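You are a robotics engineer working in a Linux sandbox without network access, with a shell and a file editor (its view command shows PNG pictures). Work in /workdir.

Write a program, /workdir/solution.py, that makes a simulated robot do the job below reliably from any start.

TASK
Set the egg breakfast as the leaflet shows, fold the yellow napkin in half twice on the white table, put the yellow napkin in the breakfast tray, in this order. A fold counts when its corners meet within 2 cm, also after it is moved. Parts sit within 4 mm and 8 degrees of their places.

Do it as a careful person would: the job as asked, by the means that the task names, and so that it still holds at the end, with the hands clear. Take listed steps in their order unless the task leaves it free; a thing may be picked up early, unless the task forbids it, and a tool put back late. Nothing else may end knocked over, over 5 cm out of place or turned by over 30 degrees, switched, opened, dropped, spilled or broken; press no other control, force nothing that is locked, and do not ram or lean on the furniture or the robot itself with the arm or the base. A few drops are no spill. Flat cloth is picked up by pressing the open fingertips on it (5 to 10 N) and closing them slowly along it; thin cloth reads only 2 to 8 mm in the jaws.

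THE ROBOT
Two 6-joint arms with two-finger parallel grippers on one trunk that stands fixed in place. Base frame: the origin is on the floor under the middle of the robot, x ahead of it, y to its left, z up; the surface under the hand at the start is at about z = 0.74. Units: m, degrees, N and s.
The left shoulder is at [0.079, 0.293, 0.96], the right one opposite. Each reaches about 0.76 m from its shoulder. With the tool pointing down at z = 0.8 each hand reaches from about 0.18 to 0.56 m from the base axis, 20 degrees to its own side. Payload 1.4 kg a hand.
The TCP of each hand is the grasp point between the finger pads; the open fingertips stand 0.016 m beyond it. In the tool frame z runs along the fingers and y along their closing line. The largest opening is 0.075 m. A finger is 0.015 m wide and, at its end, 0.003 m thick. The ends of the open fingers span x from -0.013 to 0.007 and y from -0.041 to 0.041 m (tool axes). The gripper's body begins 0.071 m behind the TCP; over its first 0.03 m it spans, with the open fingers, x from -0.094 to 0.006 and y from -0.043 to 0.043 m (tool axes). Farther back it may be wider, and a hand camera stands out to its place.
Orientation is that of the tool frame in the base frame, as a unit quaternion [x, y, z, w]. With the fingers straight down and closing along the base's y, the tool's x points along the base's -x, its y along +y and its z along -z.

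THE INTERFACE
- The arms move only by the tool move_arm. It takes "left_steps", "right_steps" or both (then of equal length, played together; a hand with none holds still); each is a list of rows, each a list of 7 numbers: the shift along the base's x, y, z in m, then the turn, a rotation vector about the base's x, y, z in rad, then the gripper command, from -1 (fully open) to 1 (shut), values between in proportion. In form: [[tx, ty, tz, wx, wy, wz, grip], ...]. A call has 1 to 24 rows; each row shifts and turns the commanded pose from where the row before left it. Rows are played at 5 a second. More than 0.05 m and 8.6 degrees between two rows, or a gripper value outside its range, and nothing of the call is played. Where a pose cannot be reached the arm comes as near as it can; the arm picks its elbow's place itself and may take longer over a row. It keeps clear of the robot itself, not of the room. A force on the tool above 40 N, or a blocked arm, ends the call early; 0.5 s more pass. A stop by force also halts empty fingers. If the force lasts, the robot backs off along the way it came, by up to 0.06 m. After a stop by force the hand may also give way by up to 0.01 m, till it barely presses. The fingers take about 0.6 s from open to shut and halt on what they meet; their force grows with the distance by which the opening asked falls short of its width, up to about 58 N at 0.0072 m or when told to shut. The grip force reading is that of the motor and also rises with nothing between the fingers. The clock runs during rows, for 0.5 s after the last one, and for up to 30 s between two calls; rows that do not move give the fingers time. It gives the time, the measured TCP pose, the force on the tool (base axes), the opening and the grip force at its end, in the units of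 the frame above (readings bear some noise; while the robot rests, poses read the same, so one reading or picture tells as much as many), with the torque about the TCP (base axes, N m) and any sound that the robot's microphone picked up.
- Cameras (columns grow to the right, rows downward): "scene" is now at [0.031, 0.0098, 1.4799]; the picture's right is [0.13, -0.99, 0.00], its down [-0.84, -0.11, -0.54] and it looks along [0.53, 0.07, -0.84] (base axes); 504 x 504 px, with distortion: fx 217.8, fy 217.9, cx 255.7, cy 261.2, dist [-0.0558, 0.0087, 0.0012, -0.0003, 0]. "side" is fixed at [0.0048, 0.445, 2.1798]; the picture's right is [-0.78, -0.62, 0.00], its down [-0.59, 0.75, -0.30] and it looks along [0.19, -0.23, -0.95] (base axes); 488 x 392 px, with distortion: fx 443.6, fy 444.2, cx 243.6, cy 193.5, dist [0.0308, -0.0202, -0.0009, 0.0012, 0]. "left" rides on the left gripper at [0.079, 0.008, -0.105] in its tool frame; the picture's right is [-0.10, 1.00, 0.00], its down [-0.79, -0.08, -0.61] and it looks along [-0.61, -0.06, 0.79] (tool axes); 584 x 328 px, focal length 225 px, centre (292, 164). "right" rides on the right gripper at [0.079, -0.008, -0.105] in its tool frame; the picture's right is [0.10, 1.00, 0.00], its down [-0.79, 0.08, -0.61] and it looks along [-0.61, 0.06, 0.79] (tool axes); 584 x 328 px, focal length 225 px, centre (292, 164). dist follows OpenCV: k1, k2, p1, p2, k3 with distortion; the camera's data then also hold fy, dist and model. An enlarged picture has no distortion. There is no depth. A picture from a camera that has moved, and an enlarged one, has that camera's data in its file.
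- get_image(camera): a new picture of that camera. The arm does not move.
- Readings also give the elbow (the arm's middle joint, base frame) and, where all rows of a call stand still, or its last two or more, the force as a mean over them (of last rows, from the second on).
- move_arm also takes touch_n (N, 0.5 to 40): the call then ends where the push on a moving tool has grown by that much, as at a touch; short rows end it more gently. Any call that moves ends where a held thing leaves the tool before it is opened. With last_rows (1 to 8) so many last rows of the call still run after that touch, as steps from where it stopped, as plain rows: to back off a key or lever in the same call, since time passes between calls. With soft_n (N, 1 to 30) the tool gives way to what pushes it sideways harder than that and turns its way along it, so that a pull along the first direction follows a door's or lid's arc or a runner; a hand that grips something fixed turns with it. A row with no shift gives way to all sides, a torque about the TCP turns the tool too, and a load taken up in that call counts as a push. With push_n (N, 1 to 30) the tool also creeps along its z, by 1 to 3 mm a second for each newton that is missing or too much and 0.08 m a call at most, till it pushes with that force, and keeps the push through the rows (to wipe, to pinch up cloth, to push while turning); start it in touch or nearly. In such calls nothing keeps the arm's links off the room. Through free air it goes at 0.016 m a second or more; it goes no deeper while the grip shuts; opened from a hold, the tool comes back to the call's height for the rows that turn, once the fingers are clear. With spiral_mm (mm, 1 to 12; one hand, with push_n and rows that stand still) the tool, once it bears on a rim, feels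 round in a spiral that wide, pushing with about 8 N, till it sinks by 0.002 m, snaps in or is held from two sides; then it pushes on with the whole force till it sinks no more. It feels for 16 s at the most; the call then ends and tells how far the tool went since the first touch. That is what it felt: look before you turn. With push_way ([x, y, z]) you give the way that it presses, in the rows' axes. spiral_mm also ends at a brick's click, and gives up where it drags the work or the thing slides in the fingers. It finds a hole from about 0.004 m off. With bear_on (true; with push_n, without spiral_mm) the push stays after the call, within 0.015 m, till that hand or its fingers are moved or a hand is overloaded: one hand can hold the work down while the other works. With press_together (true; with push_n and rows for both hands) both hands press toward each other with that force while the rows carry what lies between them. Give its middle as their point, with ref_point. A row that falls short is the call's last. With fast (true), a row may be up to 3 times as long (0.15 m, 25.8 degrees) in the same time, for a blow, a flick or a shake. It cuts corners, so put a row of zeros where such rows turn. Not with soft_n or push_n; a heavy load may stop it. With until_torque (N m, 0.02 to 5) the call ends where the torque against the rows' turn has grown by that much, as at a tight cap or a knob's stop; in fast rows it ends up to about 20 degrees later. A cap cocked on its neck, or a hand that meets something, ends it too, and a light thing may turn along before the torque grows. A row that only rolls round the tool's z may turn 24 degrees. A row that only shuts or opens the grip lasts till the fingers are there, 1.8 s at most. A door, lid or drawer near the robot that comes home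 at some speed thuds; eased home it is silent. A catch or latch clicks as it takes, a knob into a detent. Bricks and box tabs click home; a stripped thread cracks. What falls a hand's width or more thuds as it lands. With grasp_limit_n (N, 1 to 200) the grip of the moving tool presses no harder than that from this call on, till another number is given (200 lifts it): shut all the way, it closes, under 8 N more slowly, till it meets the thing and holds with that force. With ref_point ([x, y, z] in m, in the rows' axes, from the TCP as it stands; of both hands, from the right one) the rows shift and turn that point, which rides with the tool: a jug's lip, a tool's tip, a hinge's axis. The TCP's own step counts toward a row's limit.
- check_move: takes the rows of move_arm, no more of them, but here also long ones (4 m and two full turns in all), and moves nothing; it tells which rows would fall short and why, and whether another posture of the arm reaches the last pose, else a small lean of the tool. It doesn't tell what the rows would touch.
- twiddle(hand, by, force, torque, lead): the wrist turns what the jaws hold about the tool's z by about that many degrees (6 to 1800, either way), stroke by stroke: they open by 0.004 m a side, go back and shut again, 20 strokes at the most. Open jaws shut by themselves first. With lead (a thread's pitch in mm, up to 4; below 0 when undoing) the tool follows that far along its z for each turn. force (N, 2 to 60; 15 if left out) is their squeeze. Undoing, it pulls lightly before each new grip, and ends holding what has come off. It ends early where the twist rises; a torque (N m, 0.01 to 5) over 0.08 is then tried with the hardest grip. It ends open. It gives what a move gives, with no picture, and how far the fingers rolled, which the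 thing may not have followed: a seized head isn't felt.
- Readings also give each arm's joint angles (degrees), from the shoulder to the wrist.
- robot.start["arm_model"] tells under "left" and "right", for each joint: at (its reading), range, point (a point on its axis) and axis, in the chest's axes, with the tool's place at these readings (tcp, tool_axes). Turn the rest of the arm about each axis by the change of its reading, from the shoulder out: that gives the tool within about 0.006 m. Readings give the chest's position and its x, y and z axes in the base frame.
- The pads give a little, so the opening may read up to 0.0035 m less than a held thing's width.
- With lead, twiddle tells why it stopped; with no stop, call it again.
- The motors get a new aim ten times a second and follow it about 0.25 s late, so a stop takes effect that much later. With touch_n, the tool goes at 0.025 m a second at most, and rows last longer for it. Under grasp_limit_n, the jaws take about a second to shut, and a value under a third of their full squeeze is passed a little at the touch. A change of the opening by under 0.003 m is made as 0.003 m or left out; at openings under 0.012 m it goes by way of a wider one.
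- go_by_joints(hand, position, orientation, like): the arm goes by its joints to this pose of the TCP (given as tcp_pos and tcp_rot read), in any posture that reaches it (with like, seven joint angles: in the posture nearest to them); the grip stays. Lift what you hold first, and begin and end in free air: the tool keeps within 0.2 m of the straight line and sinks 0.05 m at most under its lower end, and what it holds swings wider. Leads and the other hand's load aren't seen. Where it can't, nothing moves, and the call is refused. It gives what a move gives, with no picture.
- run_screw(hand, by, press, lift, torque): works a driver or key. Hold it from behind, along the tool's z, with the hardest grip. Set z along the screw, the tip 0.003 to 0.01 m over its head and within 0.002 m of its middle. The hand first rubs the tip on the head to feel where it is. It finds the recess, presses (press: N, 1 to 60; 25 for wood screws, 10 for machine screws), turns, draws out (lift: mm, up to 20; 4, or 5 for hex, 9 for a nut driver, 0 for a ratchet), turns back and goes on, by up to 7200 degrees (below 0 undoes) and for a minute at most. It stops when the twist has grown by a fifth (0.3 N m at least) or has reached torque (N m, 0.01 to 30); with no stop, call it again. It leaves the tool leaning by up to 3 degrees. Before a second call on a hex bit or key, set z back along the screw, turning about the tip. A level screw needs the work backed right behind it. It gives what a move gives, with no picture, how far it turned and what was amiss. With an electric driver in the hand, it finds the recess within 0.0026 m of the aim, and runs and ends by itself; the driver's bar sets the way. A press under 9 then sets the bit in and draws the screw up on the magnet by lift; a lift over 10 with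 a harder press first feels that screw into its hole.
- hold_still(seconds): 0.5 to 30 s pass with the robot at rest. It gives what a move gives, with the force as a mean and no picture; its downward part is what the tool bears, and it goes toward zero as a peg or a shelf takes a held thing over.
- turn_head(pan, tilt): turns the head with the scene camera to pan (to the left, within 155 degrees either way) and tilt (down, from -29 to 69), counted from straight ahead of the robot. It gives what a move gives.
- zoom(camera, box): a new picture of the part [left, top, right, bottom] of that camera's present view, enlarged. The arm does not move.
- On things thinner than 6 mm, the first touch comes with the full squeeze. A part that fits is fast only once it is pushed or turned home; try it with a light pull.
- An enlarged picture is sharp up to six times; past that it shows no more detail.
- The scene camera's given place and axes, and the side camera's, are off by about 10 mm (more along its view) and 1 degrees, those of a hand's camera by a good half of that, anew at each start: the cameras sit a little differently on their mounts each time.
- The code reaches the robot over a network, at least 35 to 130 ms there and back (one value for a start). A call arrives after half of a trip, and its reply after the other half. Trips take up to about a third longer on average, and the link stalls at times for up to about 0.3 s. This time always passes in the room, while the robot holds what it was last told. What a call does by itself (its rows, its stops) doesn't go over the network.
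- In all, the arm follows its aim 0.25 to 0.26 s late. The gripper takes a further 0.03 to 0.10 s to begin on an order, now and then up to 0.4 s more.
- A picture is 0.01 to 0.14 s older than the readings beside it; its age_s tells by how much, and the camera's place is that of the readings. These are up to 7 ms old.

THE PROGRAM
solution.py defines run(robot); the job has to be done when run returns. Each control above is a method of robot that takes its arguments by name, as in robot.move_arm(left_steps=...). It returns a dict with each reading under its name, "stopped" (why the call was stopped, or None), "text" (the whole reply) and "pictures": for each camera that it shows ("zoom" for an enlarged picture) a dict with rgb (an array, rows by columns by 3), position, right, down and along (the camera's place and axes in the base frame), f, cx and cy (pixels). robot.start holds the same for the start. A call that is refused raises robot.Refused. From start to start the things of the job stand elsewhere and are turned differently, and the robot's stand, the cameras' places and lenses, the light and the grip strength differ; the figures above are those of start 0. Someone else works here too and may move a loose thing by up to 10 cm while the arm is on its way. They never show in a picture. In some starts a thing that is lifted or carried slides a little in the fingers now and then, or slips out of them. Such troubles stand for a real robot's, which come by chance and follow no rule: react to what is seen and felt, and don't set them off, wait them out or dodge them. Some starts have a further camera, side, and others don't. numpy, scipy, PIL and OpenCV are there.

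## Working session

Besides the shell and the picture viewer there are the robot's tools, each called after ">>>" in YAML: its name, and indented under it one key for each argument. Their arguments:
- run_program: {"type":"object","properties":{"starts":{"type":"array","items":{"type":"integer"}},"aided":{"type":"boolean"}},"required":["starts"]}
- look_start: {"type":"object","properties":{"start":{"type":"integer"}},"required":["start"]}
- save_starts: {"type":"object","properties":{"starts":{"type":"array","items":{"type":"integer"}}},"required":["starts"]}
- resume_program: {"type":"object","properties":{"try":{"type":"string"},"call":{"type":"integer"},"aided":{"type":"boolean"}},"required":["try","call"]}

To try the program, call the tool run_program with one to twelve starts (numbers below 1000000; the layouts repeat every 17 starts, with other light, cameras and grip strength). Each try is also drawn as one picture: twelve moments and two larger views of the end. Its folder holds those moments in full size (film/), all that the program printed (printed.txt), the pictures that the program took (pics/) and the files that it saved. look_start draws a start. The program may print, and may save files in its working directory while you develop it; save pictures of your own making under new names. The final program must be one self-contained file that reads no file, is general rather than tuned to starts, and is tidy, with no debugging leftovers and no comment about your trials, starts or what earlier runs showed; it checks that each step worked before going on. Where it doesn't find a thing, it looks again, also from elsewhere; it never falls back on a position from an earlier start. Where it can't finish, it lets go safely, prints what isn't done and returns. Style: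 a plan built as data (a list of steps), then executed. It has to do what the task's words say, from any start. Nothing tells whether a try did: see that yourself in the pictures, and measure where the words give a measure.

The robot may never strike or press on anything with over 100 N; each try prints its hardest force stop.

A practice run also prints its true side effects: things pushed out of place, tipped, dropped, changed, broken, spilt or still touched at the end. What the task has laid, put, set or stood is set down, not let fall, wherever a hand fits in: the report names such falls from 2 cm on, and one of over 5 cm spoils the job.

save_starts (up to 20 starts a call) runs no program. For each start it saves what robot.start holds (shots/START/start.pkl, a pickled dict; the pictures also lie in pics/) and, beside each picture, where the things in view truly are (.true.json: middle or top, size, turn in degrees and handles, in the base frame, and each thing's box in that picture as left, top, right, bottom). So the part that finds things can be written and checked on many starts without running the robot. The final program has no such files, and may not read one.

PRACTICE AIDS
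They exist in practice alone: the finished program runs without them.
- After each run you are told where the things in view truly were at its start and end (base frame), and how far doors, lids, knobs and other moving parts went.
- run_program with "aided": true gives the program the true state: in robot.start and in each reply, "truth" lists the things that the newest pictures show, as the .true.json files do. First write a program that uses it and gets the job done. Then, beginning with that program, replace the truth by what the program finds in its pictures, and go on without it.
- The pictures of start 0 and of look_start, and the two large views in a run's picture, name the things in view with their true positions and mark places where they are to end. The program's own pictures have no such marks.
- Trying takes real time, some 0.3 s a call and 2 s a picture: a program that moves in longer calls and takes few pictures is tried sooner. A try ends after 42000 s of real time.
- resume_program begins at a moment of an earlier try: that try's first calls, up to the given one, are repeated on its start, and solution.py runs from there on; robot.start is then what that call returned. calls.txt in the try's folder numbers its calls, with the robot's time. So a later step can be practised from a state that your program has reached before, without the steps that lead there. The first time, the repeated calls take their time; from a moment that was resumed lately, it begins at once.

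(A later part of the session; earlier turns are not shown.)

```bash
cd /workdir && sed -n 285,360p src/p9c_folder.py; cat src/e32.py; cat src/x_tidy.py; cat src/p9d_job.py
```

```text
    # ---- the first fold

    def fold_once(self):
        """Hangs the napkin from its near corners, lays its free half out towards the robot, and brings the held half back on it."""
        corner, other = self.take(self.bring, SHEET)[2:]
        other = self.corner(None, other, (-X, -Y), 0.08)
        along, hold = unit(corner - other), flat(fingertips(self.left.pose) - corner)
        insets, tail = {self.left: -hold @ along}, hold @ np.cross(along, Z)
        self.raise_hem(other, insets[self.left])
        insets[self.right] = self.straddle(other)
        Drape(self, insets, tail).fold()
        corners = self.strip()
        left, ahead = map(unit, sides(corners))
        Corner(self, corners[2], unit(ahead - left)).tidy()
        Corner(self, corners[3], unit(ahead + left)).tidy()

    def raise_hem(self, corner, inset):
        """Lifts the left hand until the near hem rises steeply from its other corner."""
        arm, start = self.left, fingertips(self.left.pose)
        way = corner + (max(self.width, self.length) - inset) * self.SAIL - start
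        self.hands.glide([{arm: (start + [across, across, up] * way, slanted(-48, 27 + 28 * up), (15, 20, 25))}
                          for across, up in ((0.06, 0.25), (0.4, 0.7), (1, 1))], 0.09, rest=2)
        self.insist(arm)

    def straddle(self, corner):
        """Grips the rising hem with the right hand, and returns about how far from its corner."""
        arm, opening, wish = self.right, 0.07, slanted(heading(self.SAIL) / DEG + 3, 36, 0)
        for up in np.array([42, 58, 74]) * MM:
            self.cell.park(arm)
            corner = self.corner(None, corner, (level(-140 * DEG),), 0.06)
            point = corner + np.array([8.2, 29.5, 33]) * MM + (up - 45 * MM) * self.SAIL + 13 * MM * wish[:, 2]
            T = self.hands.posture(arm, point, wish, (10, 10, 8), [-0.05 * wish[:, 2]], opening=opening)
            before = shifted(T, -0.05 * T[:3, 2])
            with suppress(Trouble):
                self.cell.travel({arm: before}, {arm: opening})
                self.body.settle({arm: before}, 1.5 * MM, 2)
                self.body.move({arm: arm.line(T, 0.05)}, rest=1, free=False)
                self.body.play({arm: [arm.aim] * 6}, {arm: [0.05, 0.03, 0.015, 0]}, grasp_limit_n=200)
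                if self.holds(arm):
                    return up - 5 * MM
                self.body.grip(arm, opening, 2)
                self.body.move({arm: arm.line(before, 0.06)}, free=False)
        raise Trouble("the napkin's second corner cannot be gripped")

    # ---- the second fold

    def fold_again(self):
        """Turns the strip's left end over, and lays it on the right end."""
        arm, spot = self.left, on_table(self.strip()[3] + 0.045 * X + 0.03 * Y, STRIP.thickness)

        def wish(ahead, turned):
            return rot((36 + 109 * turned) * DEG * ahead) @ slanted(-45, 0), (15, 20, 25)

        touched, q = self.hands.probe(arm, spot, *wish(X, 1))
        corner, other = self.take(self.strip, STRIP)[2:]
        other = self.corner(None, other, (-X, -Y), 0.06)
        along, start = unit(corner - other), on_table(fingertips(arm.pose))
        ahead = np.cross(along, Z)
        hold = (start - corner) @ ahead * ahead - (start - corner) @ along * along
        span = norm(other + hold - start)
        self.belief.feel(arm, touched, Z, spot[2], q)

        def key(back, height, turned):
            return {arm: (other + hold + (back - 2 * MM) * along + height * Z, *wish(ahead, turned))}

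        def sight(reach):
            return self.corner(arm, other, (-ahead, -along), reach, 3 * MM)

        other = other + 2 * MM * ahead - 5 * MM * along
        way = [key(0.97 * span, 0.04, 0.1), key(0.78 * span, 0.112, 0.3), key(0.48 * span, 0.172, 0.55)]
        for _ in range(2):
            self.hands.glide(way + [key(0.085, 0.158, 0.68), key(0.046, 0.123, 0.8)], 0.085, rest=1)
            self.insist(arm)
            other = sight(0.04)
            self.hands.glide([key(0.02, 0.074, 0.95)], 0.07, rest=1)
PATHS=[[(148,172,.55,0),(90,156,.68,5),(68,125,.78,48),(55,100,.85,55),(32,88,.9,32),(20,74,.95,18)],
       [(148,170,.55,10),(87,153,.68,22),(50,112,.8,36),(32,90,.9,27),(20,74,.95,16)],
       [(148,165,.55,32),(92,143,.68,50),(58,104,.82,56),(32,88,.9,32),(20,74,.95,18)]]
def fold_again(self,path,robot):
    arm, spot = self.left, on_table(self.strip()[3] + 0.045 * X + 0.03 * Y, STRIP.thickness)
    def wish(ahead, turned): return rot((36 + 109 * turned) * DEG * ahead) @ slanted(-45, 0), (15, 20, 25)
    touched, q = self.hands.probe(arm, spot, *wish(X, 1))
    corner, other = self.take(self.strip, STRIP)[2:]
    other = self.corner(None, other, (-X, -Y), 0.06)
    along, start = unit(corner - other), on_table(fingertips(arm.pose))
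    ahead = np.cross(along, Z)
    hold = (start - corner) @ ahead * ahead - (start - corner) @ along * along
    span = norm(other + hold - start)
    self.belief.feel(arm, touched, Z, spot[2], q)
    def key(back, height, turned, on=0): return {arm: (other + hold + (back - 2 * MM) * along + height * Z + on*ahead, *wish(ahead, turned))}
    def sight(reach): return self.corner(arm, other, (-ahead, -along), reach, 3 * MM)
    def side():
        if 'side' in robot.start['pictures']:
            p=robot.start['pictures']['side']; v=other+.09*(ahead+along)+.04*Z-np.array(p['position']); u=[p['cx']+p['f']*(v@p['right'])/(v@p['along']),p['cy']+p['f']*(v@p['down'])/(v@p['along'])]
            with suppress(Exception): robot.zoom(camera='side',box=[int(u[0]-62),int(u[1]-50),int(u[0]+62),int(u[1]+50)]); robot.say('side pic')
    other = other + 2 * MM * ahead - 5 * MM * along
    keys=[key(.48*span if k==0 else b*MM,h*MM,t,o*MM) for k,(b,h,t,o) in enumerate(path)]
    way=[key(0.97 * span, 0.04, 0.1), key(0.78 * span, 0.112, 0.3,.5*path[0][3]*MM)]+keys
    if 'side' in robot.start['pictures']:
        self.hands.glide(way[:3],.085); side()
        for k in way[3:-1]: self.hands.glide([k],.085); side()
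        way=way[-1:]
    self.hands.glide(way,.085,rest=1); side(); self.insist(arm)
    other = sight(0.045)
    self.hands.glide([key(0.006, 0.04, 1,.004)], 0.06, rest=1)
    other = sight(0.03)
    self.hands.glide([key(0.001, 0.026, 1), key(0, 0.016, 1)], 0.04, rest=1)
    room = np.clip((other[1] - self.tray_side - 0.01) / 0.04, 0, 1)
    out = unit(-room * along - (1 - 0.65 * room) * ahead)
    self.body.play({arm: [arm.aim] * 3}, {arm: [12 * MM]})
    self.hands.draw({arm: [0.01 * out + 0.004 * Z, 0.046 * out + 0.008 * Z, 0.052 * out + 0.06 * Z]})
@recorded
def run(robot):
    c,F,shots=start_cloth(robot); watch_tidy(robot,c,F); k=layout(robot)%3; robot.say('VARIANT',k)
    F.free(); virtual(c); F.find_edges(); F.fold_once(); c.park(*c.body.arms); shots('FOLD 1'); fold_again(F,PATHS[k],robot); c.park(*c.body.arms); shots('FOLD 2')
def watch_tidy(robot,c,F):
    tidy,smooth,short,draw,hover=Corner.tidy,Corner.smooth,Corner.shortfalls,Corner.draw_on,Corner.hover
    def stack(s):
        K=corners(robot); ws=[rot(a*DEG*Z)@s.inward for a in (45,-45)]; order=[i for i in (0,3,2,1) if norm(flat(K[i]-s.tip))<.07]
        if order==[2,1]: order=[1,2]
        P=K[order]; return 'K%s u %s v %s z %s max %d'%(''.join(map(str,order)),*(I((P-s.tip0)@w) for w in ws),I(P[:,2]-TABLE-s.floor),max([0]+I([norm(a-b) for a,b in itertools.combinations(P,2)])))
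    def guard(f,name):
        def h(s,*a,**k):
            try: return f(s,*a,**k)
            except Trouble as e: robot.say('TROUBLE',name,e); raise
        return h
    def ti(s,*a):
        s.tip0=s.tip; robot.say('TIDY',s.arm.side,'span',I(s.SPAN),stack(s)); tidy(s,*a); robot.say('TIDIED',stack(s))
    def sh(s): r=short(s); robot.say('  short',I([x[0] for x in r]),stack(s)); return r
    def dr(s,hem,lack,spot,way):
        H=F.hands; rise,press=H.rise,H.press
        def p(arm,T,f):
            r=press(arm,T,f); c.belief.look(arm); robot.say('  pressed',hem,'gap',mm(arm.gap),'off',I((fingertips(arm.pose)-fingertips(T))@way),'z',I(fingertips(arm.pose)[2]-TABLE),stack(s)); return r
        def r(arm): c.belief.look(arm); robot.say('  squeezed gap',mm(arm.gap),stack(s)); rise(arm)
        H.rise,H.press=r,p
        try: draw(s,hem,lack,spot,way)
        finally: H.rise,H.press=rise,press
    Corner.tidy,Corner.shortfalls,Corner.draw_on,Corner.smooth=ti,guard(sh,'short'),guard(dr,'draw'),guard(smooth,'smooth')
    return stack


# ---------------------------------------------------------------- the job

Step = namedtuple('Step', 'name action tries vital', defaults=(1, True))


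def breakfast():
    """The parts in the leaflet's order, with the tray's rings counted from the leaflet's left."""
    def seat(ring, height, route, hidden):
        return Seat(pose([TRAY.RINGS[ring][0], TRAY.RING_Y, height * MM]), route, hidden * MM)

    cups = [Part('egg cup', CUP, 30, seat(ring, 6, RING, 7)) for ring in (0, 3)]
    return [*cups,
            Part('salt shaker', SALT, 30, seat(1, 6, RING, 7)),
            Part('pepper shaker', PEPPER, 30, seat(2, 6, RING, 7)),
            Part('brown boiled egg', BROWN_EGG, 14, seat(0, 32.3, BOWL, 19), cups[0]),
            Part('white boiled egg', WHITE_EGG, 14, seat(3, 32.3, BOWL, 19), cups[1]),
            Part('wooden egg spoon', SPOON, 25, Seat(pose([0, 0.0788, 0.016]), SLOT))]


def plan(cell, setter, folder):
    """The job's steps in their order.  Each checks its result; the job ends at a vital one that fails."""
    return [Step('find the tray', cell.find_tray, tries=2),
            *(Step(f'calibrate the {arm.side} arm', partial(cell.calibrate, arm), tries=2) for arm in cell.body.arms[::-1]),
            Step('get the napkin clear of the tray', folder.free, tries=2, vital=False),
            *(Step(f'set the {part.name}', partial(setter.set, part), vital=False) for part in setter.parts),
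            Step('complete the breakfast', partial(setter.complete, 0.9), vital=False),
            Step("find the table's edge", folder.find_edges, tries=2),
            Step('fold the napkin once', folder.fold_once, tries=2),
            Step('fold the napkin again', folder.fold_again, tries=2),
            Step('put the napkin in the tray', folder.put_in_tray, tries=2),
            Step('have the napkin within the tray', folder.check_tray, vital=False),
            Step('have the breakfast still set', partial(setter.complete, 1.4), vital=False)]


def perform(step, let_go):
    """Carries a step out, and lets go safely after each try that fails.  Returns what has gone wrong, or None."""
    for _ in range(step.tries):
        try:
            step.action()
            return None
        except Exception as error:
            problem = error
        with suppress(Exception):
            let_go()
    return problem


def execute(steps, let_go):
    for k, step in enumerate(steps):
        problem = perform(step, let_go)
        if problem:
            print(f'Failed to {step.name}: {problem}.')
            if step.vital:
                print('Not done: ' + '; '.join(step.name for step in steps[k:]) + '.')
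                return


def run(robot):
    cell = Cell(robot)
    setter, folder = Setter(cell, breakfast()), Folder(cell)
    execute(plan(cell, setter, folder), folder.let_go)
```

```bash
cd /workdir && cat src/x_spy.py src/dev.py src/e29.py src/e30.py; cat tmp/pv.py | head -60; cat tmp/lc.sh; ls runs | tail -5; ls runs/040* | head -20
```

```text
import sys, itertools
VIEWS=[(0,10,0,.42),(35,10,-15,.38),(-30,25,10,.34)]
def corners(robot): return np.array(robot.truth['yellow napkin'][0]['own_corners'])
def I(v): return np.round(np.asarray(v)*1000).astype(int).tolist()
def offs(K):
    if max(norm(K[0]-K[i]) for i in (1,2,3))<.15: return f'{I(K[1:]-K[0])} max {max(I([norm(a-b) for a,b in itertools.combinations(K,2)]))}'
    return ' '.join(f'{i}-{j}:{I(K[i]-K[j])}' for i,j in ((3,0),(2,1)) if norm(K[i]-K[j])<.12)
def virtual(c):
    for (x,r),sh in zip(TRAY.RINGS,(CUP,SALT,PEPPER,CUP)):
        T=c.belief.tray@pose([x,TRAY.RING_Y,TRAY.FLOOR]); c.things.append(Thing(sh,T))
        if sh is CUP: c.things.append(Thing(BROWN_EGG,shifted(T,.019*Z)))
def watch(robot,c,F,hands=True):
    L,R=arms=c.body.arms; H=F.hands; robot.cloth=[]; look=c.belief.look; count={}
    if getattr(robot.__dict__.get('data'),'append',None) is None: robot.data=[]
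    def keep(*k):
        p=look(*k)
        robot.data.append(dict(call=len(robot.log)-1,camera=p.pose,arms=[a.pose for a in arms],gaps=[a.gap for a in arms],K=corners(robot),x=c.belief.x.copy(),left=c.left)); return p
    c.belief.look=keep
    def state(): return ' '.join(f'{a.side[0].upper()}{I(fingertips(a.pose)-TABLE*Z)}g{mm(a.gap)}' for a in arms if abs(a.pose[1,3])<.62 and a.pose[0,3]>.24)
    def shots(label,eyes=()):
        y=c.belief.tray[1,3]; c.belief.look(None,box(.2,.7,y+.08,y+.6) if 'tray' not in label or label[-1] in '01' else box(.25,.7,y-.2,y+.25)); K=corners(robot)
        robot.say('   ',label,I(K-TABLE*Z),offs(K),state())
        for a in eyes: c.belief.look(a)
    def caller(depth=2):
        f=sys._getframe(depth)
        while f.f_code.co_name in ('draw','h','drag','haul','<lambda>'): f=f.f_back
        n=f.f_code.co_name.replace('_',' '); count[n]=count.get(n,-1)+1; return f'{n} {count[n]}'
    def after(obj,name,fn):
        f=getattr(obj,name)
        def h(*a,**k):
            who=caller()  if name in ('glide','stroke') else None
            try: r=f(*a,**k)
            except Trouble as e: robot.say('TROUBLE',name,e); raise
            fn(who,r,*a,**k); return r
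        setattr(obj,name,h)
    post=H.posture; whys=[]
    def posture(arm,point,wish,*a,**k):
        T=post(arm,point,wish,*a,**k); J=H.crowding(arm,T,**{n:v for n,v in k.items() if n in ('opening','others','room')})
        whys.append(f"{arm.side[0]}{(rotvec(wish.T@T[:3,:3])/DEG).round().astype(int).tolist()}".replace(' ','')+(f'J{J:.0f}' if J>1.5 else '')); return T
    H.posture=posture
    def flush():
        odd=[w for w in whys if 'J' in w]; del whys[:]; return ' '.join(odd)
    def glided(who,r,keys,*a,**k):
        odd=flush()
        if odd: robot.say('      keys',odd)
        shots(who,list(keys[0]) if hands and k.get('rest') else ())
    after(H,'glide',glided)
    def stroked(who,r,arm,keys,*a): robot.say('stroke',I(fingertips(keys[0])[:2]),I((fingertips(keys[-1])-fingertips(keys[0]))[:2]),'did',I(r[:2]),flush()); shots(who)
    after(H,'stroke',stroked)
    feel=c.belief.feel
    def felt(arm,spot,n,o,q=None):
        at=lambda:fingertips(arm.true(arm.q if q is None else q,arm.errors)); p=at(); feel(arm,spot,n,o,q); robot.say('felt' if q is None else 'rehearsed',n,mm(at()-p))
    c.belief.feel=felt
    def near(P): K=corners(robot); return I((P-K[np.linalg.norm(K-P,axis=1).argmin()])[:2])
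    after(F,'survey',lambda who,r,*a:robot.say('survey',I(np.linalg.norm(sides(r[1]),axis=1)),round(heading(sides(r[1])[1])/DEG),[near(P) for P in r[1]],'   seen',I(corners(robot)-TABLE*Z),offs(corners(robot))))
    after(F,'corner',lambda who,r,arm,n,*a:robot.say('sight '+arm.side if arm else 'corner','HIDDEN' if r is n else '','moved',I((r-n)[:2]),'err',near(r)))
    after(F,'jutting',lambda who,r,n,*a:robot.say('jutting',I(r[0]),'over',I(r[1]-c.left),'moved',I((r-n)[:2]),'true',I(corners(robot)-[0,c.left,TABLE])))
    after(F,'grip',lambda who,r,P,*a:(robot.say('grip',r,'hold',I(P-fingertips(L.pose)),flush()),shots('gripped',[L])))
    after(F,'straddle',lambda who,r,*a:(robot.say('straddle',I(r),I((corners(robot)[3]-fingertips(R.pose))@R.pose[:3,:3]),flush()),shots('both',[R])))
    after(F,'find_edges',lambda who,r:robot.say('edges',I(c.near-robot.truth['white table'][0]['top'][0]+.35),I(c.left-robot.truth['white table'][0]['top'][1]-.708),flush()))
    for n in ('present','take','bring','free','turn_packet'): after(F,n,lambda *a:None)
    see=Drape.see0=getattr(Drape,'see0',Drape.see_inset)
    def see_inset(s,arm): see(s,arm); robot.say('insets',I(list(s.insets.values())),'tail',I(s.tails[L]),'skew',round(s.skew))
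    Drape.see_inset=see_inset
    hem=Drape.hem0=getattr(Drape,'hem0',Drape.see_hem)
    def see_hem(s): hem(s); robot.say('hem err',*map(near,s.corners.values()))
    Drape.see_hem=see_hem
    mv=c.body.move
    def move(paths,*a,**k):
        r=mv(paths,*a,**k)
        for arm,p in paths.items():
            e=arm.pose[:3,3]-p[-1][:3,3]
            if norm(e)>12*MM and 'pushes' not in k and sys._getframe(1).f_code.co_name not in ('travel','stroke'): robot.say('  off',sys._getframe(1).f_code.co_name,arm.side,I(e))
        return r
    c.body.move=move; return shots
def start_cloth(robot):
    c=Cell(robot); F=Folder(c); L,R=c.body.arms; c.park(L,R); c.find_tray(); shots=watch(robot,c,F)
    for a in (R,L): robot.say('calib',c.calibrate(a))
    return c,F,shots
def cloth(robot,c,F,shots):
    F.free(); virtual(c); F.find_edges(); F.fold_once(); c.park(*c.body.arms); shots('FOLD 1'); F.fold_again(); c.park(*c.body.arms); shots('FOLD 2'); F.put_in_tray()
    try: F.check_tray()
    finally: shots('IN tray'); robot.say('bed',I(apply(inv(c.belief.tray),corners(robot))-TRAY.BED))

# ---- development only
import pickle, time, traceback, base64, zlib
np.set_printoptions(precision=2,suppress=True,linewidth=220,legacy='1.25')
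def strip(r):
    return {a:(b if a!='pictures' else {c:{x:y for x,y in d.items() if x!='rgb'} for c,d in b.items()}) for a,b in r.items() if a!='text'}
class Recorder:
    def __init__(s,robot):
        s.robot=robot; s.start=robot.start; s.Refused=robot.Refused; s.log=[('start',{},strip(robot.start))]; s.truth={}; s.lines=[]; s.t=0; s.t0=time.time(); s.note(robot.start)
    def note(s,r):
        s.t=r.get('t',s.t)
        if 'truth' in r:
            s.seen=r['truth']
            for n in {t['name'] for t in r['truth']}: s.truth[n]=[t for t in r['truth'] if t['name']==n]
    def __getattr__(s,name):
        def call(**k):
            r=getattr(s.robot,name)(**k); s.log.append((name,k,dict(strip(r),text=r.get('text','')[:3000]))); s.note(r)
            odd=[l for l in r.get('text','').split('\n') if l.strip() and not l.startswith(('t:','left_','right_','chest','head','truth','picture','zoom','scene','stops so far')) and 'joints allow' not in l]
            if odd and name not in ('zoom','get_image'): s.say('!!',name,' | '.join(odd)[:160])
            return r
        return call
    def say(s,*a): s.lines.append(f'[{len(s.log)-1} t={s.t:.0f} r={time.time()-s.t0:.0f}] '+' '.join(map(str,a)))
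def recorded(fn):
    def run(robot):
        rec=Recorder(robot)
        try: fn(rec)
        except Trouble as e: rec.say("ENDED",e); print("ended:",e)
        except Exception: rec.say(traceback.format_exc()); print(traceback.format_exc()[-300:])
        finally: pickle.dump(rec.log,open('log.pkl','wb')); pickle.dump(rec.__dict__.get('data'),open('data.pkl','wb')); open('log.txt','w').write('\n'.join(rec.lines)+'\n')
    return run
def mm(v): return np.round(np.asarray(v)*1000,1)
def true_pose(t): return pose([t['centre'][0],t['centre'][1],TABLE],rot(t['yaw']*DEG*Z))
SIG={0: [0.46, -0.02], 1: [0.444, -0.028], 2: [0.522, -0.155], 3: [0.502, -0.083], 4: [0.393, -0.063], 5: [0.479, -0.115], 6: [0.467, -0.162], 7: [0.455, -0.119], 8: [0.491, -0.028], 9: [0.526, -0.123], 10: [0.525, -0.217], 11: [0.406, -0.057], 12: [0.461, -0.113], 13: [0.41, -0.108], 14: [0.477, -0.071], 15: [0.404, -0.137], 16: [0.495, -0.242]}
def layout(robot):
    c=np.array(robot.truth['breakfast tray'][0]['centre'][:2]); return min(SIG,key=lambda i:norm(c-SIG[i]))
@recorded
def run(robot):
    c=Cell(robot); S=Setter(c,breakfast()); F=Folder(c); look=c.belief.look; spy(robot,c,S); robot.cap=1e9; st={}
    att=S.attempt
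    def attempt(part):
        try: att(part)
        except Trouble: raise
        except Exception: robot.say('BUG',traceback.format_exc()); raise
    S.attempt=attempt
    def wrap_(step):
        def action():
            if step.name=="find the table's edge" and not st:
                robot.say('END',[in_seat(robot,p)[:2] for p in S.parts]); pickle.dump(robot.data,open('pdata.pkl','wb'))
                c.belief.look=look; robot.data=[]; st['shots']=watch(robot,c,F); watch_tidy(robot,c,F)
            if step.name=='have the breakfast still set': c.belief.look=look; keep=robot.data; robot.data=[]
            robot.say('STEP',step.name)
            try: step.action()
            except Trouble as e: robot.say('FAILED',step.name,e); raise
            except Exception: robot.say('BUG',traceback.format_exc()); raise
            finally:
                if step.name=='have the breakfast still set': robot.data=keep; robot.say('FINAL',[in_seat(robot,p)[:2] for p in S.parts])
            label={'fold the napkin once':'FOLD 1','fold the napkin again':'FOLD 2','put the napkin in the tray':'IN tray'}.get(step.name)
            if label: c.park(*c.body.arms); st['shots'](label)
        return step._replace(action=action)
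    execute([wrap_(s) for s in plan(c,S,F)],F.let_go)
@recorded
def run(robot):
    c,F,shots=start_cloth(robot); watch_tidy(robot,c,F); cloth(robot,c,F,shots)
# view in-hand pictures of a parts run: pv.py RUNDIR cols scale call...
import sys; sys.path.insert(0,'/workdir/src')
from off import *
SH={'egg cup':CUP,'salt shaker':SALT,'pepper shaker':PEPPER,'brown boiled egg':BROWN_EGG,'white boiled egg':WHITE_EGG,'wooden egg spoon':SPOON}
class Run:
    def __init__(s,d):
        s.R=Replay(d); s.data=pickle.load(open(d+'/data.pkl','rb')); s.by={e['call']:e for e in s.data}
    def pic(s,e):
        p=Picture(next(iter(s.R.reply(e['call'])['pictures'].values()))); p.pose=e['camera']; return p
if __name__=='__main__':
    r=Run(sys.argv[1]); ims=[]
    for c in map(int,sys.argv[4:]):
        e=r.by[min(r.by,key=lambda k:abs(k-c))]; p=r.pic(e); im=p.rgb.copy()
        if e.get('result') is not None: im=dots(p,SH[e['part']],e['result'],1,(255,0,0),im)
        cv2.putText(im,f"{e['call']} {e['label'][:12]}",(3,14),0,.5,(0,255,0),1); ims.append(im)
    grid(ims,int(sys.argv[2]),scale=float(sys.argv[3]))
#!/bin/bash
# lc.sh RUN "regex" starts...
r=$1; p=$2; shift; shift
for s in "$@"; do echo "== $s"; sed -E 's/^\[([0-9]+) t=[0-9]+ r=[0-9]+\]/\1/' runs/${r}_start$s/log.txt | grep -E "$p" | sed -E 's/, /,/g; s/  +/ /g' | cut -c1-${W:-150}; done
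040_start324
040_start326
040_start328
040_start329
040_start331
runs/040_start316:
calls.txt
data.pkl
film
film.png
log.pkl
log.txt
pics
printed.txt
solution.py

runs/040_start317:
calls.txt
data.pkl
film
film.png
log.pkl
log.txt
pics
printed.txt
```

```bash
cd /workdir && ls -t tmp/*.py | head -20; W=170 tmp/lc.sh 040 "TIDY|short|squeezed|TIDIED|TROUBLE|FOLD" 316 317 318 319 320 321 322 324 326 328 329 331 | cut -c1-130
```

```text
tmp/k20.py
tmp/sp.py
tmp/cz.py
tmp/k19.py
tmp/k18.py
tmp/k17.py
tmp/fakec.py
tmp/k16.py
tmp/k15.py
tmp/ed1.py
tmp/ft4.py
tmp/k14.py
tmp/k13.py
tmp/k12.py
tmp/cap.py
tmp/st4.py
tmp/edit2.py
tmp/edit1.py
tmp/st3.py
tmp/st2.py
== 316
106 TIDY left span 28 K12 u [-2,13] v [-5,-3] z [0,1] max 15
112 TROUBLE short the napkin's stripes are not to be seen
112 TIDIED K12 u [-2,13] v [-5,-3] z [0,1] max 15
112 TIDY right span 28 K03 u [2,10] v [-3,10] z [0,5] max 16
120 TROUBLE short the napkin's stripes are not to be seen
120 TIDIED K03 u [2,10] v [-3,10] z [0,5] max 16
122 FOLD 1 [[408,-90,0],[409,267,0],[424,265,1],[421,-82,5]] 3-0:[13,8,5] 2-1:[15,-2,1] 
178 FOLD 2 [[407,-17,0],[401,0,4],[421,-7,6],[423,-13,6]] [[-6,17,4],[14,10,6],[16,4,6]] max 26 
== 317
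103 TIDY left span 28 K12 u [-7,-5] v [-3,-1] z [0,1] max 3
109 short [17,2] K12 u [-7,-6] v [-3,0] z [0,1] max 3
111 short [15,1] K12 u [-7,-6] v [-3,0] z [0,1] max 3
116 squeezed gap 24.8 K12 u [-1,0] v [-1,1] z [0,0] max 2
118 short [13,2] K12 u [-3,-2] v [-2,0] z [0,1] max 2
120 short [13,1] K12 u [-3,-2] v [-2,0] z [0,1] max 2
125 squeezed gap 23.8 K12 u [5,6] v [0,1] z [0,0] max 2
127 short [12,2] K12 u [3,4] v [-1,0] z [0,1] max 2
129 short [12,2] K12 u [3,4] v [-1,0] z [0,1] max 2
135 squeezed gap 23.1 K12 u [11,11] v [0,1] z [0,0] max 1
137 TROUBLE short the napkin's stripes are not to be seen
137 TIDIED K12 u [8,8] v [-1,-1] z [0,1] max 1
137 TIDY left span 28 K03 u [2,2] v [-6,4] z [0,10] max 14
143 short [0,7] K03 u [2,1] v [-7,4] z [0,7] max 13
145 short [2,6] K03 u [2,1] v [-7,4] z [0,7] max 13
150 squeezed gap 25.5 K03 u [2,3] v [-4,6] z [0,12] max 16
152 short [1,4] K03 u [3,2] v [-6,1] z [0,6] max 9
152 TIDIED K03 u [3,2] v [-6,1] z [0,6] max 9
155 FOLD 1 [[399,76,0],[437,423,0],[437,422,1],[406,75,6]] 3-0:[7,-1,6] 2-1:[0,-1,1] 
211 FOLD 2 [[395,151,0],[396,154,9],[396,154,3],[405,149,6]] [[1,3,9],[1,3,3],[10,-2,6]] max 12 
== 318
100 TIDY left span 28 K12 u [-8,2] v [-1,0] z [0,10] max 14
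106 short [14,0] K12 u [-8,1] v [-1,-1] z [0,4] max 10
108 short [13,0] K12 u [-8,1] v [-1,-1] z [0,4] max 10
113 squeezed gap 23.5 K12 u [-1,7] v [0,-2] z [0,8] max 11
115 short [8,1] K12 u [-3,4] v [-1,-1] z [0,9] max 11
117 short [9,1] K12 u [-3,4] v [-1,-1] z [0,9] max 11
124 squeezed gap 25.1 K12 u [3,9] v [1,-1] z [0,9] max 11
126 short [5,0] K12 u [1,6] v [1,-1] z [0,8] max 9
126 TIDIED K12 u [1,6] v [1,-1] z [0,8] max 9
126 TIDY left span 28 K03 u [4,8] v [-5,5] z [0,5] max 13
133 short [3,10] K03 u [4,8] v [-5,5] z [0,5] max 13
135 short [2,9] K03 u [4,8] v [-5,5] z [0,5] max 13
141 squeezed gap 24.6 K03 u [5,18] v [5,11] z [0,15] max 20
143 short [0,0] K03 u [6,12] v [2,0] z [0,10] max 12
143 TIDIED K03 u [6,12] v [2,0] z [0,10] max 12
145 FOLD 1 [[408,26,0],[419,380,0],[424,380,8],[407,32,10]] 3-0:[-1,6,10] 2-1:[5,0,8] 
204 FOLD 2 [[416,84,0],[408,97,3],[422,83,6],[417,83,8]] [[-8,13,3],[6,-1,6],[1,-1,8]] max 20 
== 319
101 TIDY left span 28 K12 u [-1,-5] v [-4,2] z [0,8] max 11
107 short [33,7] K12 u [-1,-4] v [-4,2] z [0,8] max 11
109 short [25,9] K12 u [-1,-4] v [-4,2] z [0,8] max 11
114 squeezed gap 25.8 K12 u [7,5] v [-4,1] z [0,0] max 5
116 short [19,5] K12 u [3,2] v [-4,0] z [0,1] max 5
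118 short [16,10] K12 u [3,2] v [-4,0] z [0,1] max 5
125 squeezed gap 25.6 K12 u [10,9] v [-3,1] z [0,0] max 4
127 short [20,9] K12 u [1,-9] v [-2,8] z [0,1] max 14
129 short [21,9] K12 u [1,-9] v [-2,8] z [0,1] max 14
135 squeezed gap 25.3 K12 u [7,-1] v [-1,8] z [0,0] max 12
137 short [17,9] K12 u [4,-4] v [-1,6] z [0,1] max 11
139 short [11,12] K12 u [4,-4] v [-1,6] z [0,1] max 11
146 squeezed gap 28.1 K12 u [12,6] v [-1,7] z [0,0] max 10
147 TIDIED K12 u [10,-4] v [-1,8] z [0,1] max 17
147 TIDY left span 28 K03 u [2,10] v [1,6] z [0,1] max 9
153 short [4,8] K03 u [2,10] v [0,6] z [0,1] max 10
155 short [5,7] K03 u [2,10] v [0,6] z [0,1] max 10
162 squeezed gap 25.1 K03 u [2,11] v [6,10] z [0,0] max 9
164 short [5,8] K03 u [2,9] v [3,9] z [0,1] max 9
166 short [1,10] K03 u [2,9] v [3,9] z [0,1] max 9
171 squeezed gap 23.0 K03 u [3,9] v [8,14] z [0,1] max 9
173 short [1,9] K03 u [2,8] v [5,13] z [0,1] max 10
175 short [0,10] K03 u [2,8] v [5,13] z [0,1] max 10
181 squeezed gap 24.4 K03 u [3,11] v [11,16] z [0,1] max 9
183 short [0,0] K03 u [5,9] v [5,7] z [0,1] max 4
183 TIDIED K03 u [5,9] v [5,7] z [0,1] max 4
185 FOLD 1 [[397,34,0],[456,376,0],[441,369,1],[399,37,1]] 3-0:[2,3,1] 2-1:[-15,-7,1] 
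241 FOLD 2 [[396,94,0],[397,100,10],[389,107,0],[398,96,1]] [[1,6,10],[-7,13,0],[2,2,1]] max 15 
== 320
125 TIDY left span 28 K12 u [3,8] v [-4,-3] z [0,1] max 5
131 short [22,11] K12 u [3,7] v [-4,-2] z [0,1] max 5
133 short [23,6] K12 u [3,7] v [-4,-2] z [0,1] max 5
138 squeezed gap 25.8 K12 u [9,13] v [-3,-1] z [0,0] max 4
140 short [3,3] K12 u [7,10] v [-4,0] z [0,7] max 8
140 TIDIED K12 u [7,10] v [-4,0] z [0,7] max 8
140 TIDY left span 28 K03 u [3,8] v [-1,12] z [0,7] max 16
147 short [11,28] K03 u [3,8] v [-1,11] z [0,6] max 14
149 short [16,15] K03 u [3,8] v [-1,11] z [0,6] max 14
155 squeezed gap 26.0 K03 u [4,11] v [5,20] z [0,7] max 18
157 short [12,0] K03 u [4,10] v [3,14] z [0,6] max 14
159 TROUBLE short the napkin's stripes are not to be seen
159 TROUBLE draw the napkin's stripes are not to be seen
159 TIDIED K03 u [4,10] v [3,14] z [0,6] max 14
161 FOLD 1 [[416,82,0],[391,435,0],[393,433,7],[426,89,6]] 3-0:[10,7,6] 2-1:[2,-2,7] 
217 FOLD 2 [[404,131,0],[409,139,23],[410,138,23],[415,137,7]] [[5,8,23],[6,7,23],[11,6,7]] max 25 
== 321
101 TIDY left span 28 K12 u [-2,3] v [-3,4] z [0,1] max 9
107 short [10,2] K12 u [-3,3] v [-3,4] z [0,1] max 9
109 short [11,0] K12 u [-3,3] v [-3,4] z [0,1] max 9
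114 squeezed gap 25.0 K12 u [2,7] v [-2,4] z [0,1] max 8
116 short [9,0] K12 u [1,5] v [-2,4] z [0,1] max 7
118 short [9,0] K12 u [1,5] v [-2,4] z [0,1] max 7
123 squeezed gap 24.0 K12 u [6,10] v [-1,5] z [0,0] max 7
125 short [6,0] K12 u [5,9] v [-2,5] z [0,1] max 8
125 TIDIED K12 u [5,9] v [-2,5] z [0,1] max 8
125 TIDY left span 28 K03 u [1,7] v [0,3] z [0,1] max 7
132 short [1,8] K03 u [1,7] v [-1,3] z [0,1] max 8
134 short [0,7] K03 u [1,7] v [-1,3] z [0,1] max 8
140 squeezed gap 25.0 K03 u [1,8] v [3,6] z [0,0] max 8
142 short [1,7] K03 u [1,7] v [1,5] z [0,1] max 8
144 short [0,7] K03 u [1,7] v [1,5] z [0,1] max 8
151 squeezed gap 24.0 K03 u [1,7] v [5,8] z [0,0] max 7
153 short [0,8] K03 u [1,7] v [2,7] z [0,1] max 9
155 short [0,7] K03 u [1,7] v [2,7] z [0,1] max 9
161 squeezed gap 24.8 K03 u [0,6] v [6,9] z [0,1] max 7
163 short [0,7] K03 u [0,6] v [3,8] z [0,1] max 8
165 short [0,7] K03 u [0,6] v [3,8] z [0,1] max 8
170 squeezed gap 24.0 K03 u [0,6] v [7,11] z [0,2] max 7
171 TIDIED K03 u [1,6] v [4,9] z [0,1] max 7
173 FOLD 1 [[393,44,0],[400,400,0],[404,393,1],[398,49,1]] 3-0:[5,5,1] 2-1:[4,-7,1] 
230 FOLD 2 [[384,85,0],[392,82,1],[402,81,2],[392,85,1]] [[8,-3,1],[18,-4,2],[8,0,1]] max 19 
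== 322
105 TIDY left span 28 K12 u [-6,2] v [-4,0] z [0,1] max 9
111 TROUBLE short the napkin's stripes are not to be seen
111 TIDIED K12 u [-7,1] v [-4,0] z [0,1] max 9
111 TIDY right span 28 K03 u [2,11] v [-5,0] z [0,1] max 11
119 TROUBLE short the napkin's stripes are not to be seen
119 TIDIED K03 u [2,10] v [-5,3] z [0,1] max 11
121 FOLD 1 [[373,-68,0],[400,283,0],[408,278,1],[381,-60,1]] 3-0:[8,8,1] 2-1:[8,-5,1] 
184 FOLD 2 [[379,-13,0],[380,-12,4],[387,-7,2],[389,-9,1]] [[1,1,4],[8,6,2],[10,4,1]] max 11 
== 324
113 TIDY left span 28 K12 u [4,15] v [2,-2] z [0,2] max 12
119 short [9,3] K12 u [4,14] v [2,-2] z [0,2] max 11
121 short [22,17] K12 u [4,14] v [2,-2] z [0,2] max 11
128 squeezed gap 17.8 K12 u [10,13] v [1,-1] z [0,0] max 4
130 short [19,16] K12 u [8,14] v [2,-2] z [0,1] max 7
132 short [21,20] K12 u [8,14] v [2,-2] z [0,1] max 7
138 squeezed gap 24.7 K12 u [15,14] v [1,2] z [0,10] max 10
140 TROUBLE short the napkin's hem is not to be seen
140 TIDIED K12 u [13,13] v [2,1] z [0,6] max 6
140 TIDY left span 28 K03 u [2,12] v [0,7] z [0,1] max 12
147 short [0,10] K03 u [2,12] v [-1,6] z [0,1] max 12
149 short [0,9] K03 u [2,12] v [-1,6] z [0,1] max 12
156 squeezed gap 25.0 K03 u [3,12] v [4,9] z [0,1] max 10
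158 short [0,5] K03 u [3,11] v [3,9] z [0,1] max 10
158 TIDIED K03 u [3,11] v [3,9] z [0,1] max 10
161 FOLD 1 [[386,143,0],[417,490,0],[417,491,7],[393,150,1]] 3-0:[7,7,1] 2-1:[0,1,7] 
224 FOLD 2 [[386,193,0],[401,184,1],[385,188,0],[398,195,1]] [[15,-9,1],[-1,-5,0],[12,2,1]] max 18 
== 326
114 TIDY left span 28 K12 u [-1,3] v [-4,-1] z [0,1] max 5
120 short [20,1] K12 u [-1,3] v [-4,-1] z [0,1] max 5
122 short [11,0] K12 u [-1,3] v [-4,-1] z [0,1] max 5
127 squeezed gap 28.4 K12 u [5,10] v [-3,0] z [0,0] max 7
129 short [15,2] K12 u [2,6] v [-3,0] z [0,1] max 6
131 short [15,2] K12 u [2,6] v [-3,0] z [0,1] max 6
136 squeezed gap 23.4 K12 u [9,12] v [-2,1] z [0,0] max 5
138 short [12,3] K12 u [6,10] v [-2,0] z [0,4] max 7
140 short [12,3] K12 u [6,10] v [-2,0] z [0,4] max 7
145 squeezed gap 25.6 K12 u [12,17] v [-1,2] z [0,0] max 5
147 short [11,3] K12 u [11,15] v [-2,0] z [0,2] max 5
149 short [9,3] K12 u [11,15] v [-2,0] z [0,2] max 5
156 squeezed gap 25.8 K12 u [17,21] v [0,1] z [0,0] max 4
157 TIDIED K12 u [16,19] v [-1,0] z [0,4] max 6
157 TIDY left span 28 K03 u [2,5] v [-3,8] z [0,1] max 12
164 short [3,10] K03 u [2,5] v [-3,8] z [0,1] max 12
166 short [2,9] K03 u [2,5] v [-3,8] z [0,1] max 12
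173 squeezed gap 25.2 K03 u [3,5] v [4,10] z [0,1] max 7
175 short [2,3] K03 u [3,5] v [3,9] z [0,1] max 7
175 TIDIED K03 u [3,5] v [3,9] z [0,1] max 7
177 FOLD 1 [[416,93,0],[407,446,0],[411,445,4],[422,96,1]] 3-0:[6,3,1] 2-1:[4,-1,4] 
235 FOLD 2 [[411,141,0],[416,138,4],[422,137,4],[418,142,4]] [[5,-3,4],[11,-4,4],[7,1,4]] max 12 
== 328
112 TIDY left span 28 K12 u [-9,0] v [-2,0] z [0,2] max 9
118 short [14,0] K12 u [-9,0] v [-2,0] z [0,3] max 10
120 short [13,0] K12 u [-9,0] v [-2,0] z [0,3] max 10
126 squeezed gap 23.7 K12 u [-2,3] v [-1,1] z [0,3] max 6
128 short [9,0] K12 u [-4,2] v [-1,1] z [0,2] max 7
130 short [9,0] K12 u [-4,2] v [-1,1] z [0,2] max 7
137 squeezed gap 23.5 K12 u [4,10] v [0,2] z [0,0] max 6
139 short [3,0] K12 u [2,10] v [0,0] z [0,1] max 8
139 TIDIED K12 u [2,10] v [0,0] z [0,1] max 8
139 TIDY left span 28 K03 u [1,6] v [-3,1] z [0,1] max 6
145 short [6,3] K03 u [1,6] v [-3,1] z [0,1] max 6
145 TIDIED K03 u [1,6] v [-3,1] z [0,1] max 6
147 FOLD 1 [[385,39,0],[407,393,0],[415,393,1],[389,43,1]] 3-0:[4,4,1] 2-1:[8,0,1] 
202 FOLD 2 [[383,88,0],[395,99,3],[402,88,1],[388,92,1]] [[12,11,3],[19,0,1],[5,4,1]] max 19 
== 329
111 TIDY left span 28 K12 u [-1,4] v [-3,-6] z [0,3] max 7
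117 short [11,0] K12 u [-1,4] v [-3,-6] z [0,3] max 7
119 short [10,0] K12 u [-1,4] v [-3,-6] z [0,3] max 7
124 squeezed gap 25.7 K12 u [3,8] v [-2,-4] z [0,0] max 5
126 short [11,0] K12 u [1,7] v [-3,-5] z [0,2] max 7
128 short [10,0] K12 u [1,7] v [-3,-5] z [0,2] max 7
134 squeezed gap 24.7 K12 u [6,12] v [-1,-4] z [0,0] max 7
136 short [10,0] K12 u [4,10] v [-2,-5] z [0,2] max 7
138 short [18,1] K12 u [4,10] v [-2,-5] z [0,2] max 7
143 squeezed gap 19.6 K12 u [11,18] v [0,-3] z [0,0] max 8
145 short [11,0] K12 u [10,16] v [-1,-4] z [0,0] max 7
147 short [11,0] K12 u [10,16] v [-1,-4] z [0,0] max 7
153 squeezed gap 24.5 K12 u [15,21] v [1,-2] z [0,0] max 7
154 TIDIED K12 u [13,19] v [0,-4] z [0,0] max 7
154 TIDY right span 28 K03 u [4,11] v [-5,-5] z [0,1] max 7
162 short [7,30] K03 u [3,11] v [-5,-6] z [0,1] max 8
164 short [7,0] K03 u [3,11] v [-5,-6] z [0,1] max 8
165 short [7,0] K03 u [3,11] v [-5,-6] z [0,1] max 8
167 short [2,0] K03 u [3,11] v [-5,-6] z [0,1] max 8
168 short [2,0] K03 u [3,11] v [-5,-6] z [0,1] max 8
168 TIDIED K03 u [3,11] v [-5,-6] z [0,1] max 8
170 FOLD 1 [[391,-18,0],[419,335,0],[425,339,1],[390,-10,1]] 3-0:[-1,8,1] 2-1:[6,4,1] 
240 FOLD 2 [[368,10,0],[387,25,11],[393,19,12],[371,12,1]] [[19,15,11],[25,9,12],[3,2,1]] max 29 
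== 331
103 TIDY left span 28 K12 u [4,5] v [-3,1] z [0,1] max 4
109 short [11,0] K12 u [4,5] v [-3,1] z [0,4] max 6
111 short [10,0] K12 u [4,5] v [-3,1] z [0,4] max 6
116 squeezed gap 24.0 K12 u [9,9] v [-1,3] z [0,0] max 4
118 short [9,0] K12 u [7,8] v [-3,1] z [0,1] max 4
120 short [9,0] K12 u [7,8] v [-3,1] z [0,1] max 4
127 squeezed gap 24.0 K12 u [12,13] v [-2,2] z [0,0] max 4
129 short [8,0] K12 u [9,11] v [-3,0] z [0,1] max 4
131 short [36,19] K12 u [9,11] v [-3,0] z [0,1] max 4
137 squeezed gap 14.0 K12 u [13,12] v [3,4] z [0,2] max 2
139 short [5,0] K12 u [12,13] v [1,2] z [0,1] max 2
139 TIDIED K12 u [12,13] v [1,2] z [0,1] max 2
139 TIDY left span 28 K03 u [1,4] v [2,2] z [0,3] max 4
145 short [0,0] K03 u [1,4] v [2,2] z [0,2] max 4
145 TIDIED K03 u [1,4] v [2,2] z [0,2] max 4
147 FOLD 1 [[395,150,0],[401,493,0],[402,492,1],[395,153,2]] 3-0:[0,3,2] 2-1:[1,-1,1] 
202 FOLD 2 [[382,200,0],[378,199,4],[376,197,0],[386,201,1]] [[-4,-1,4],[-6,-3,0],[4,1,1]] max 11 
```

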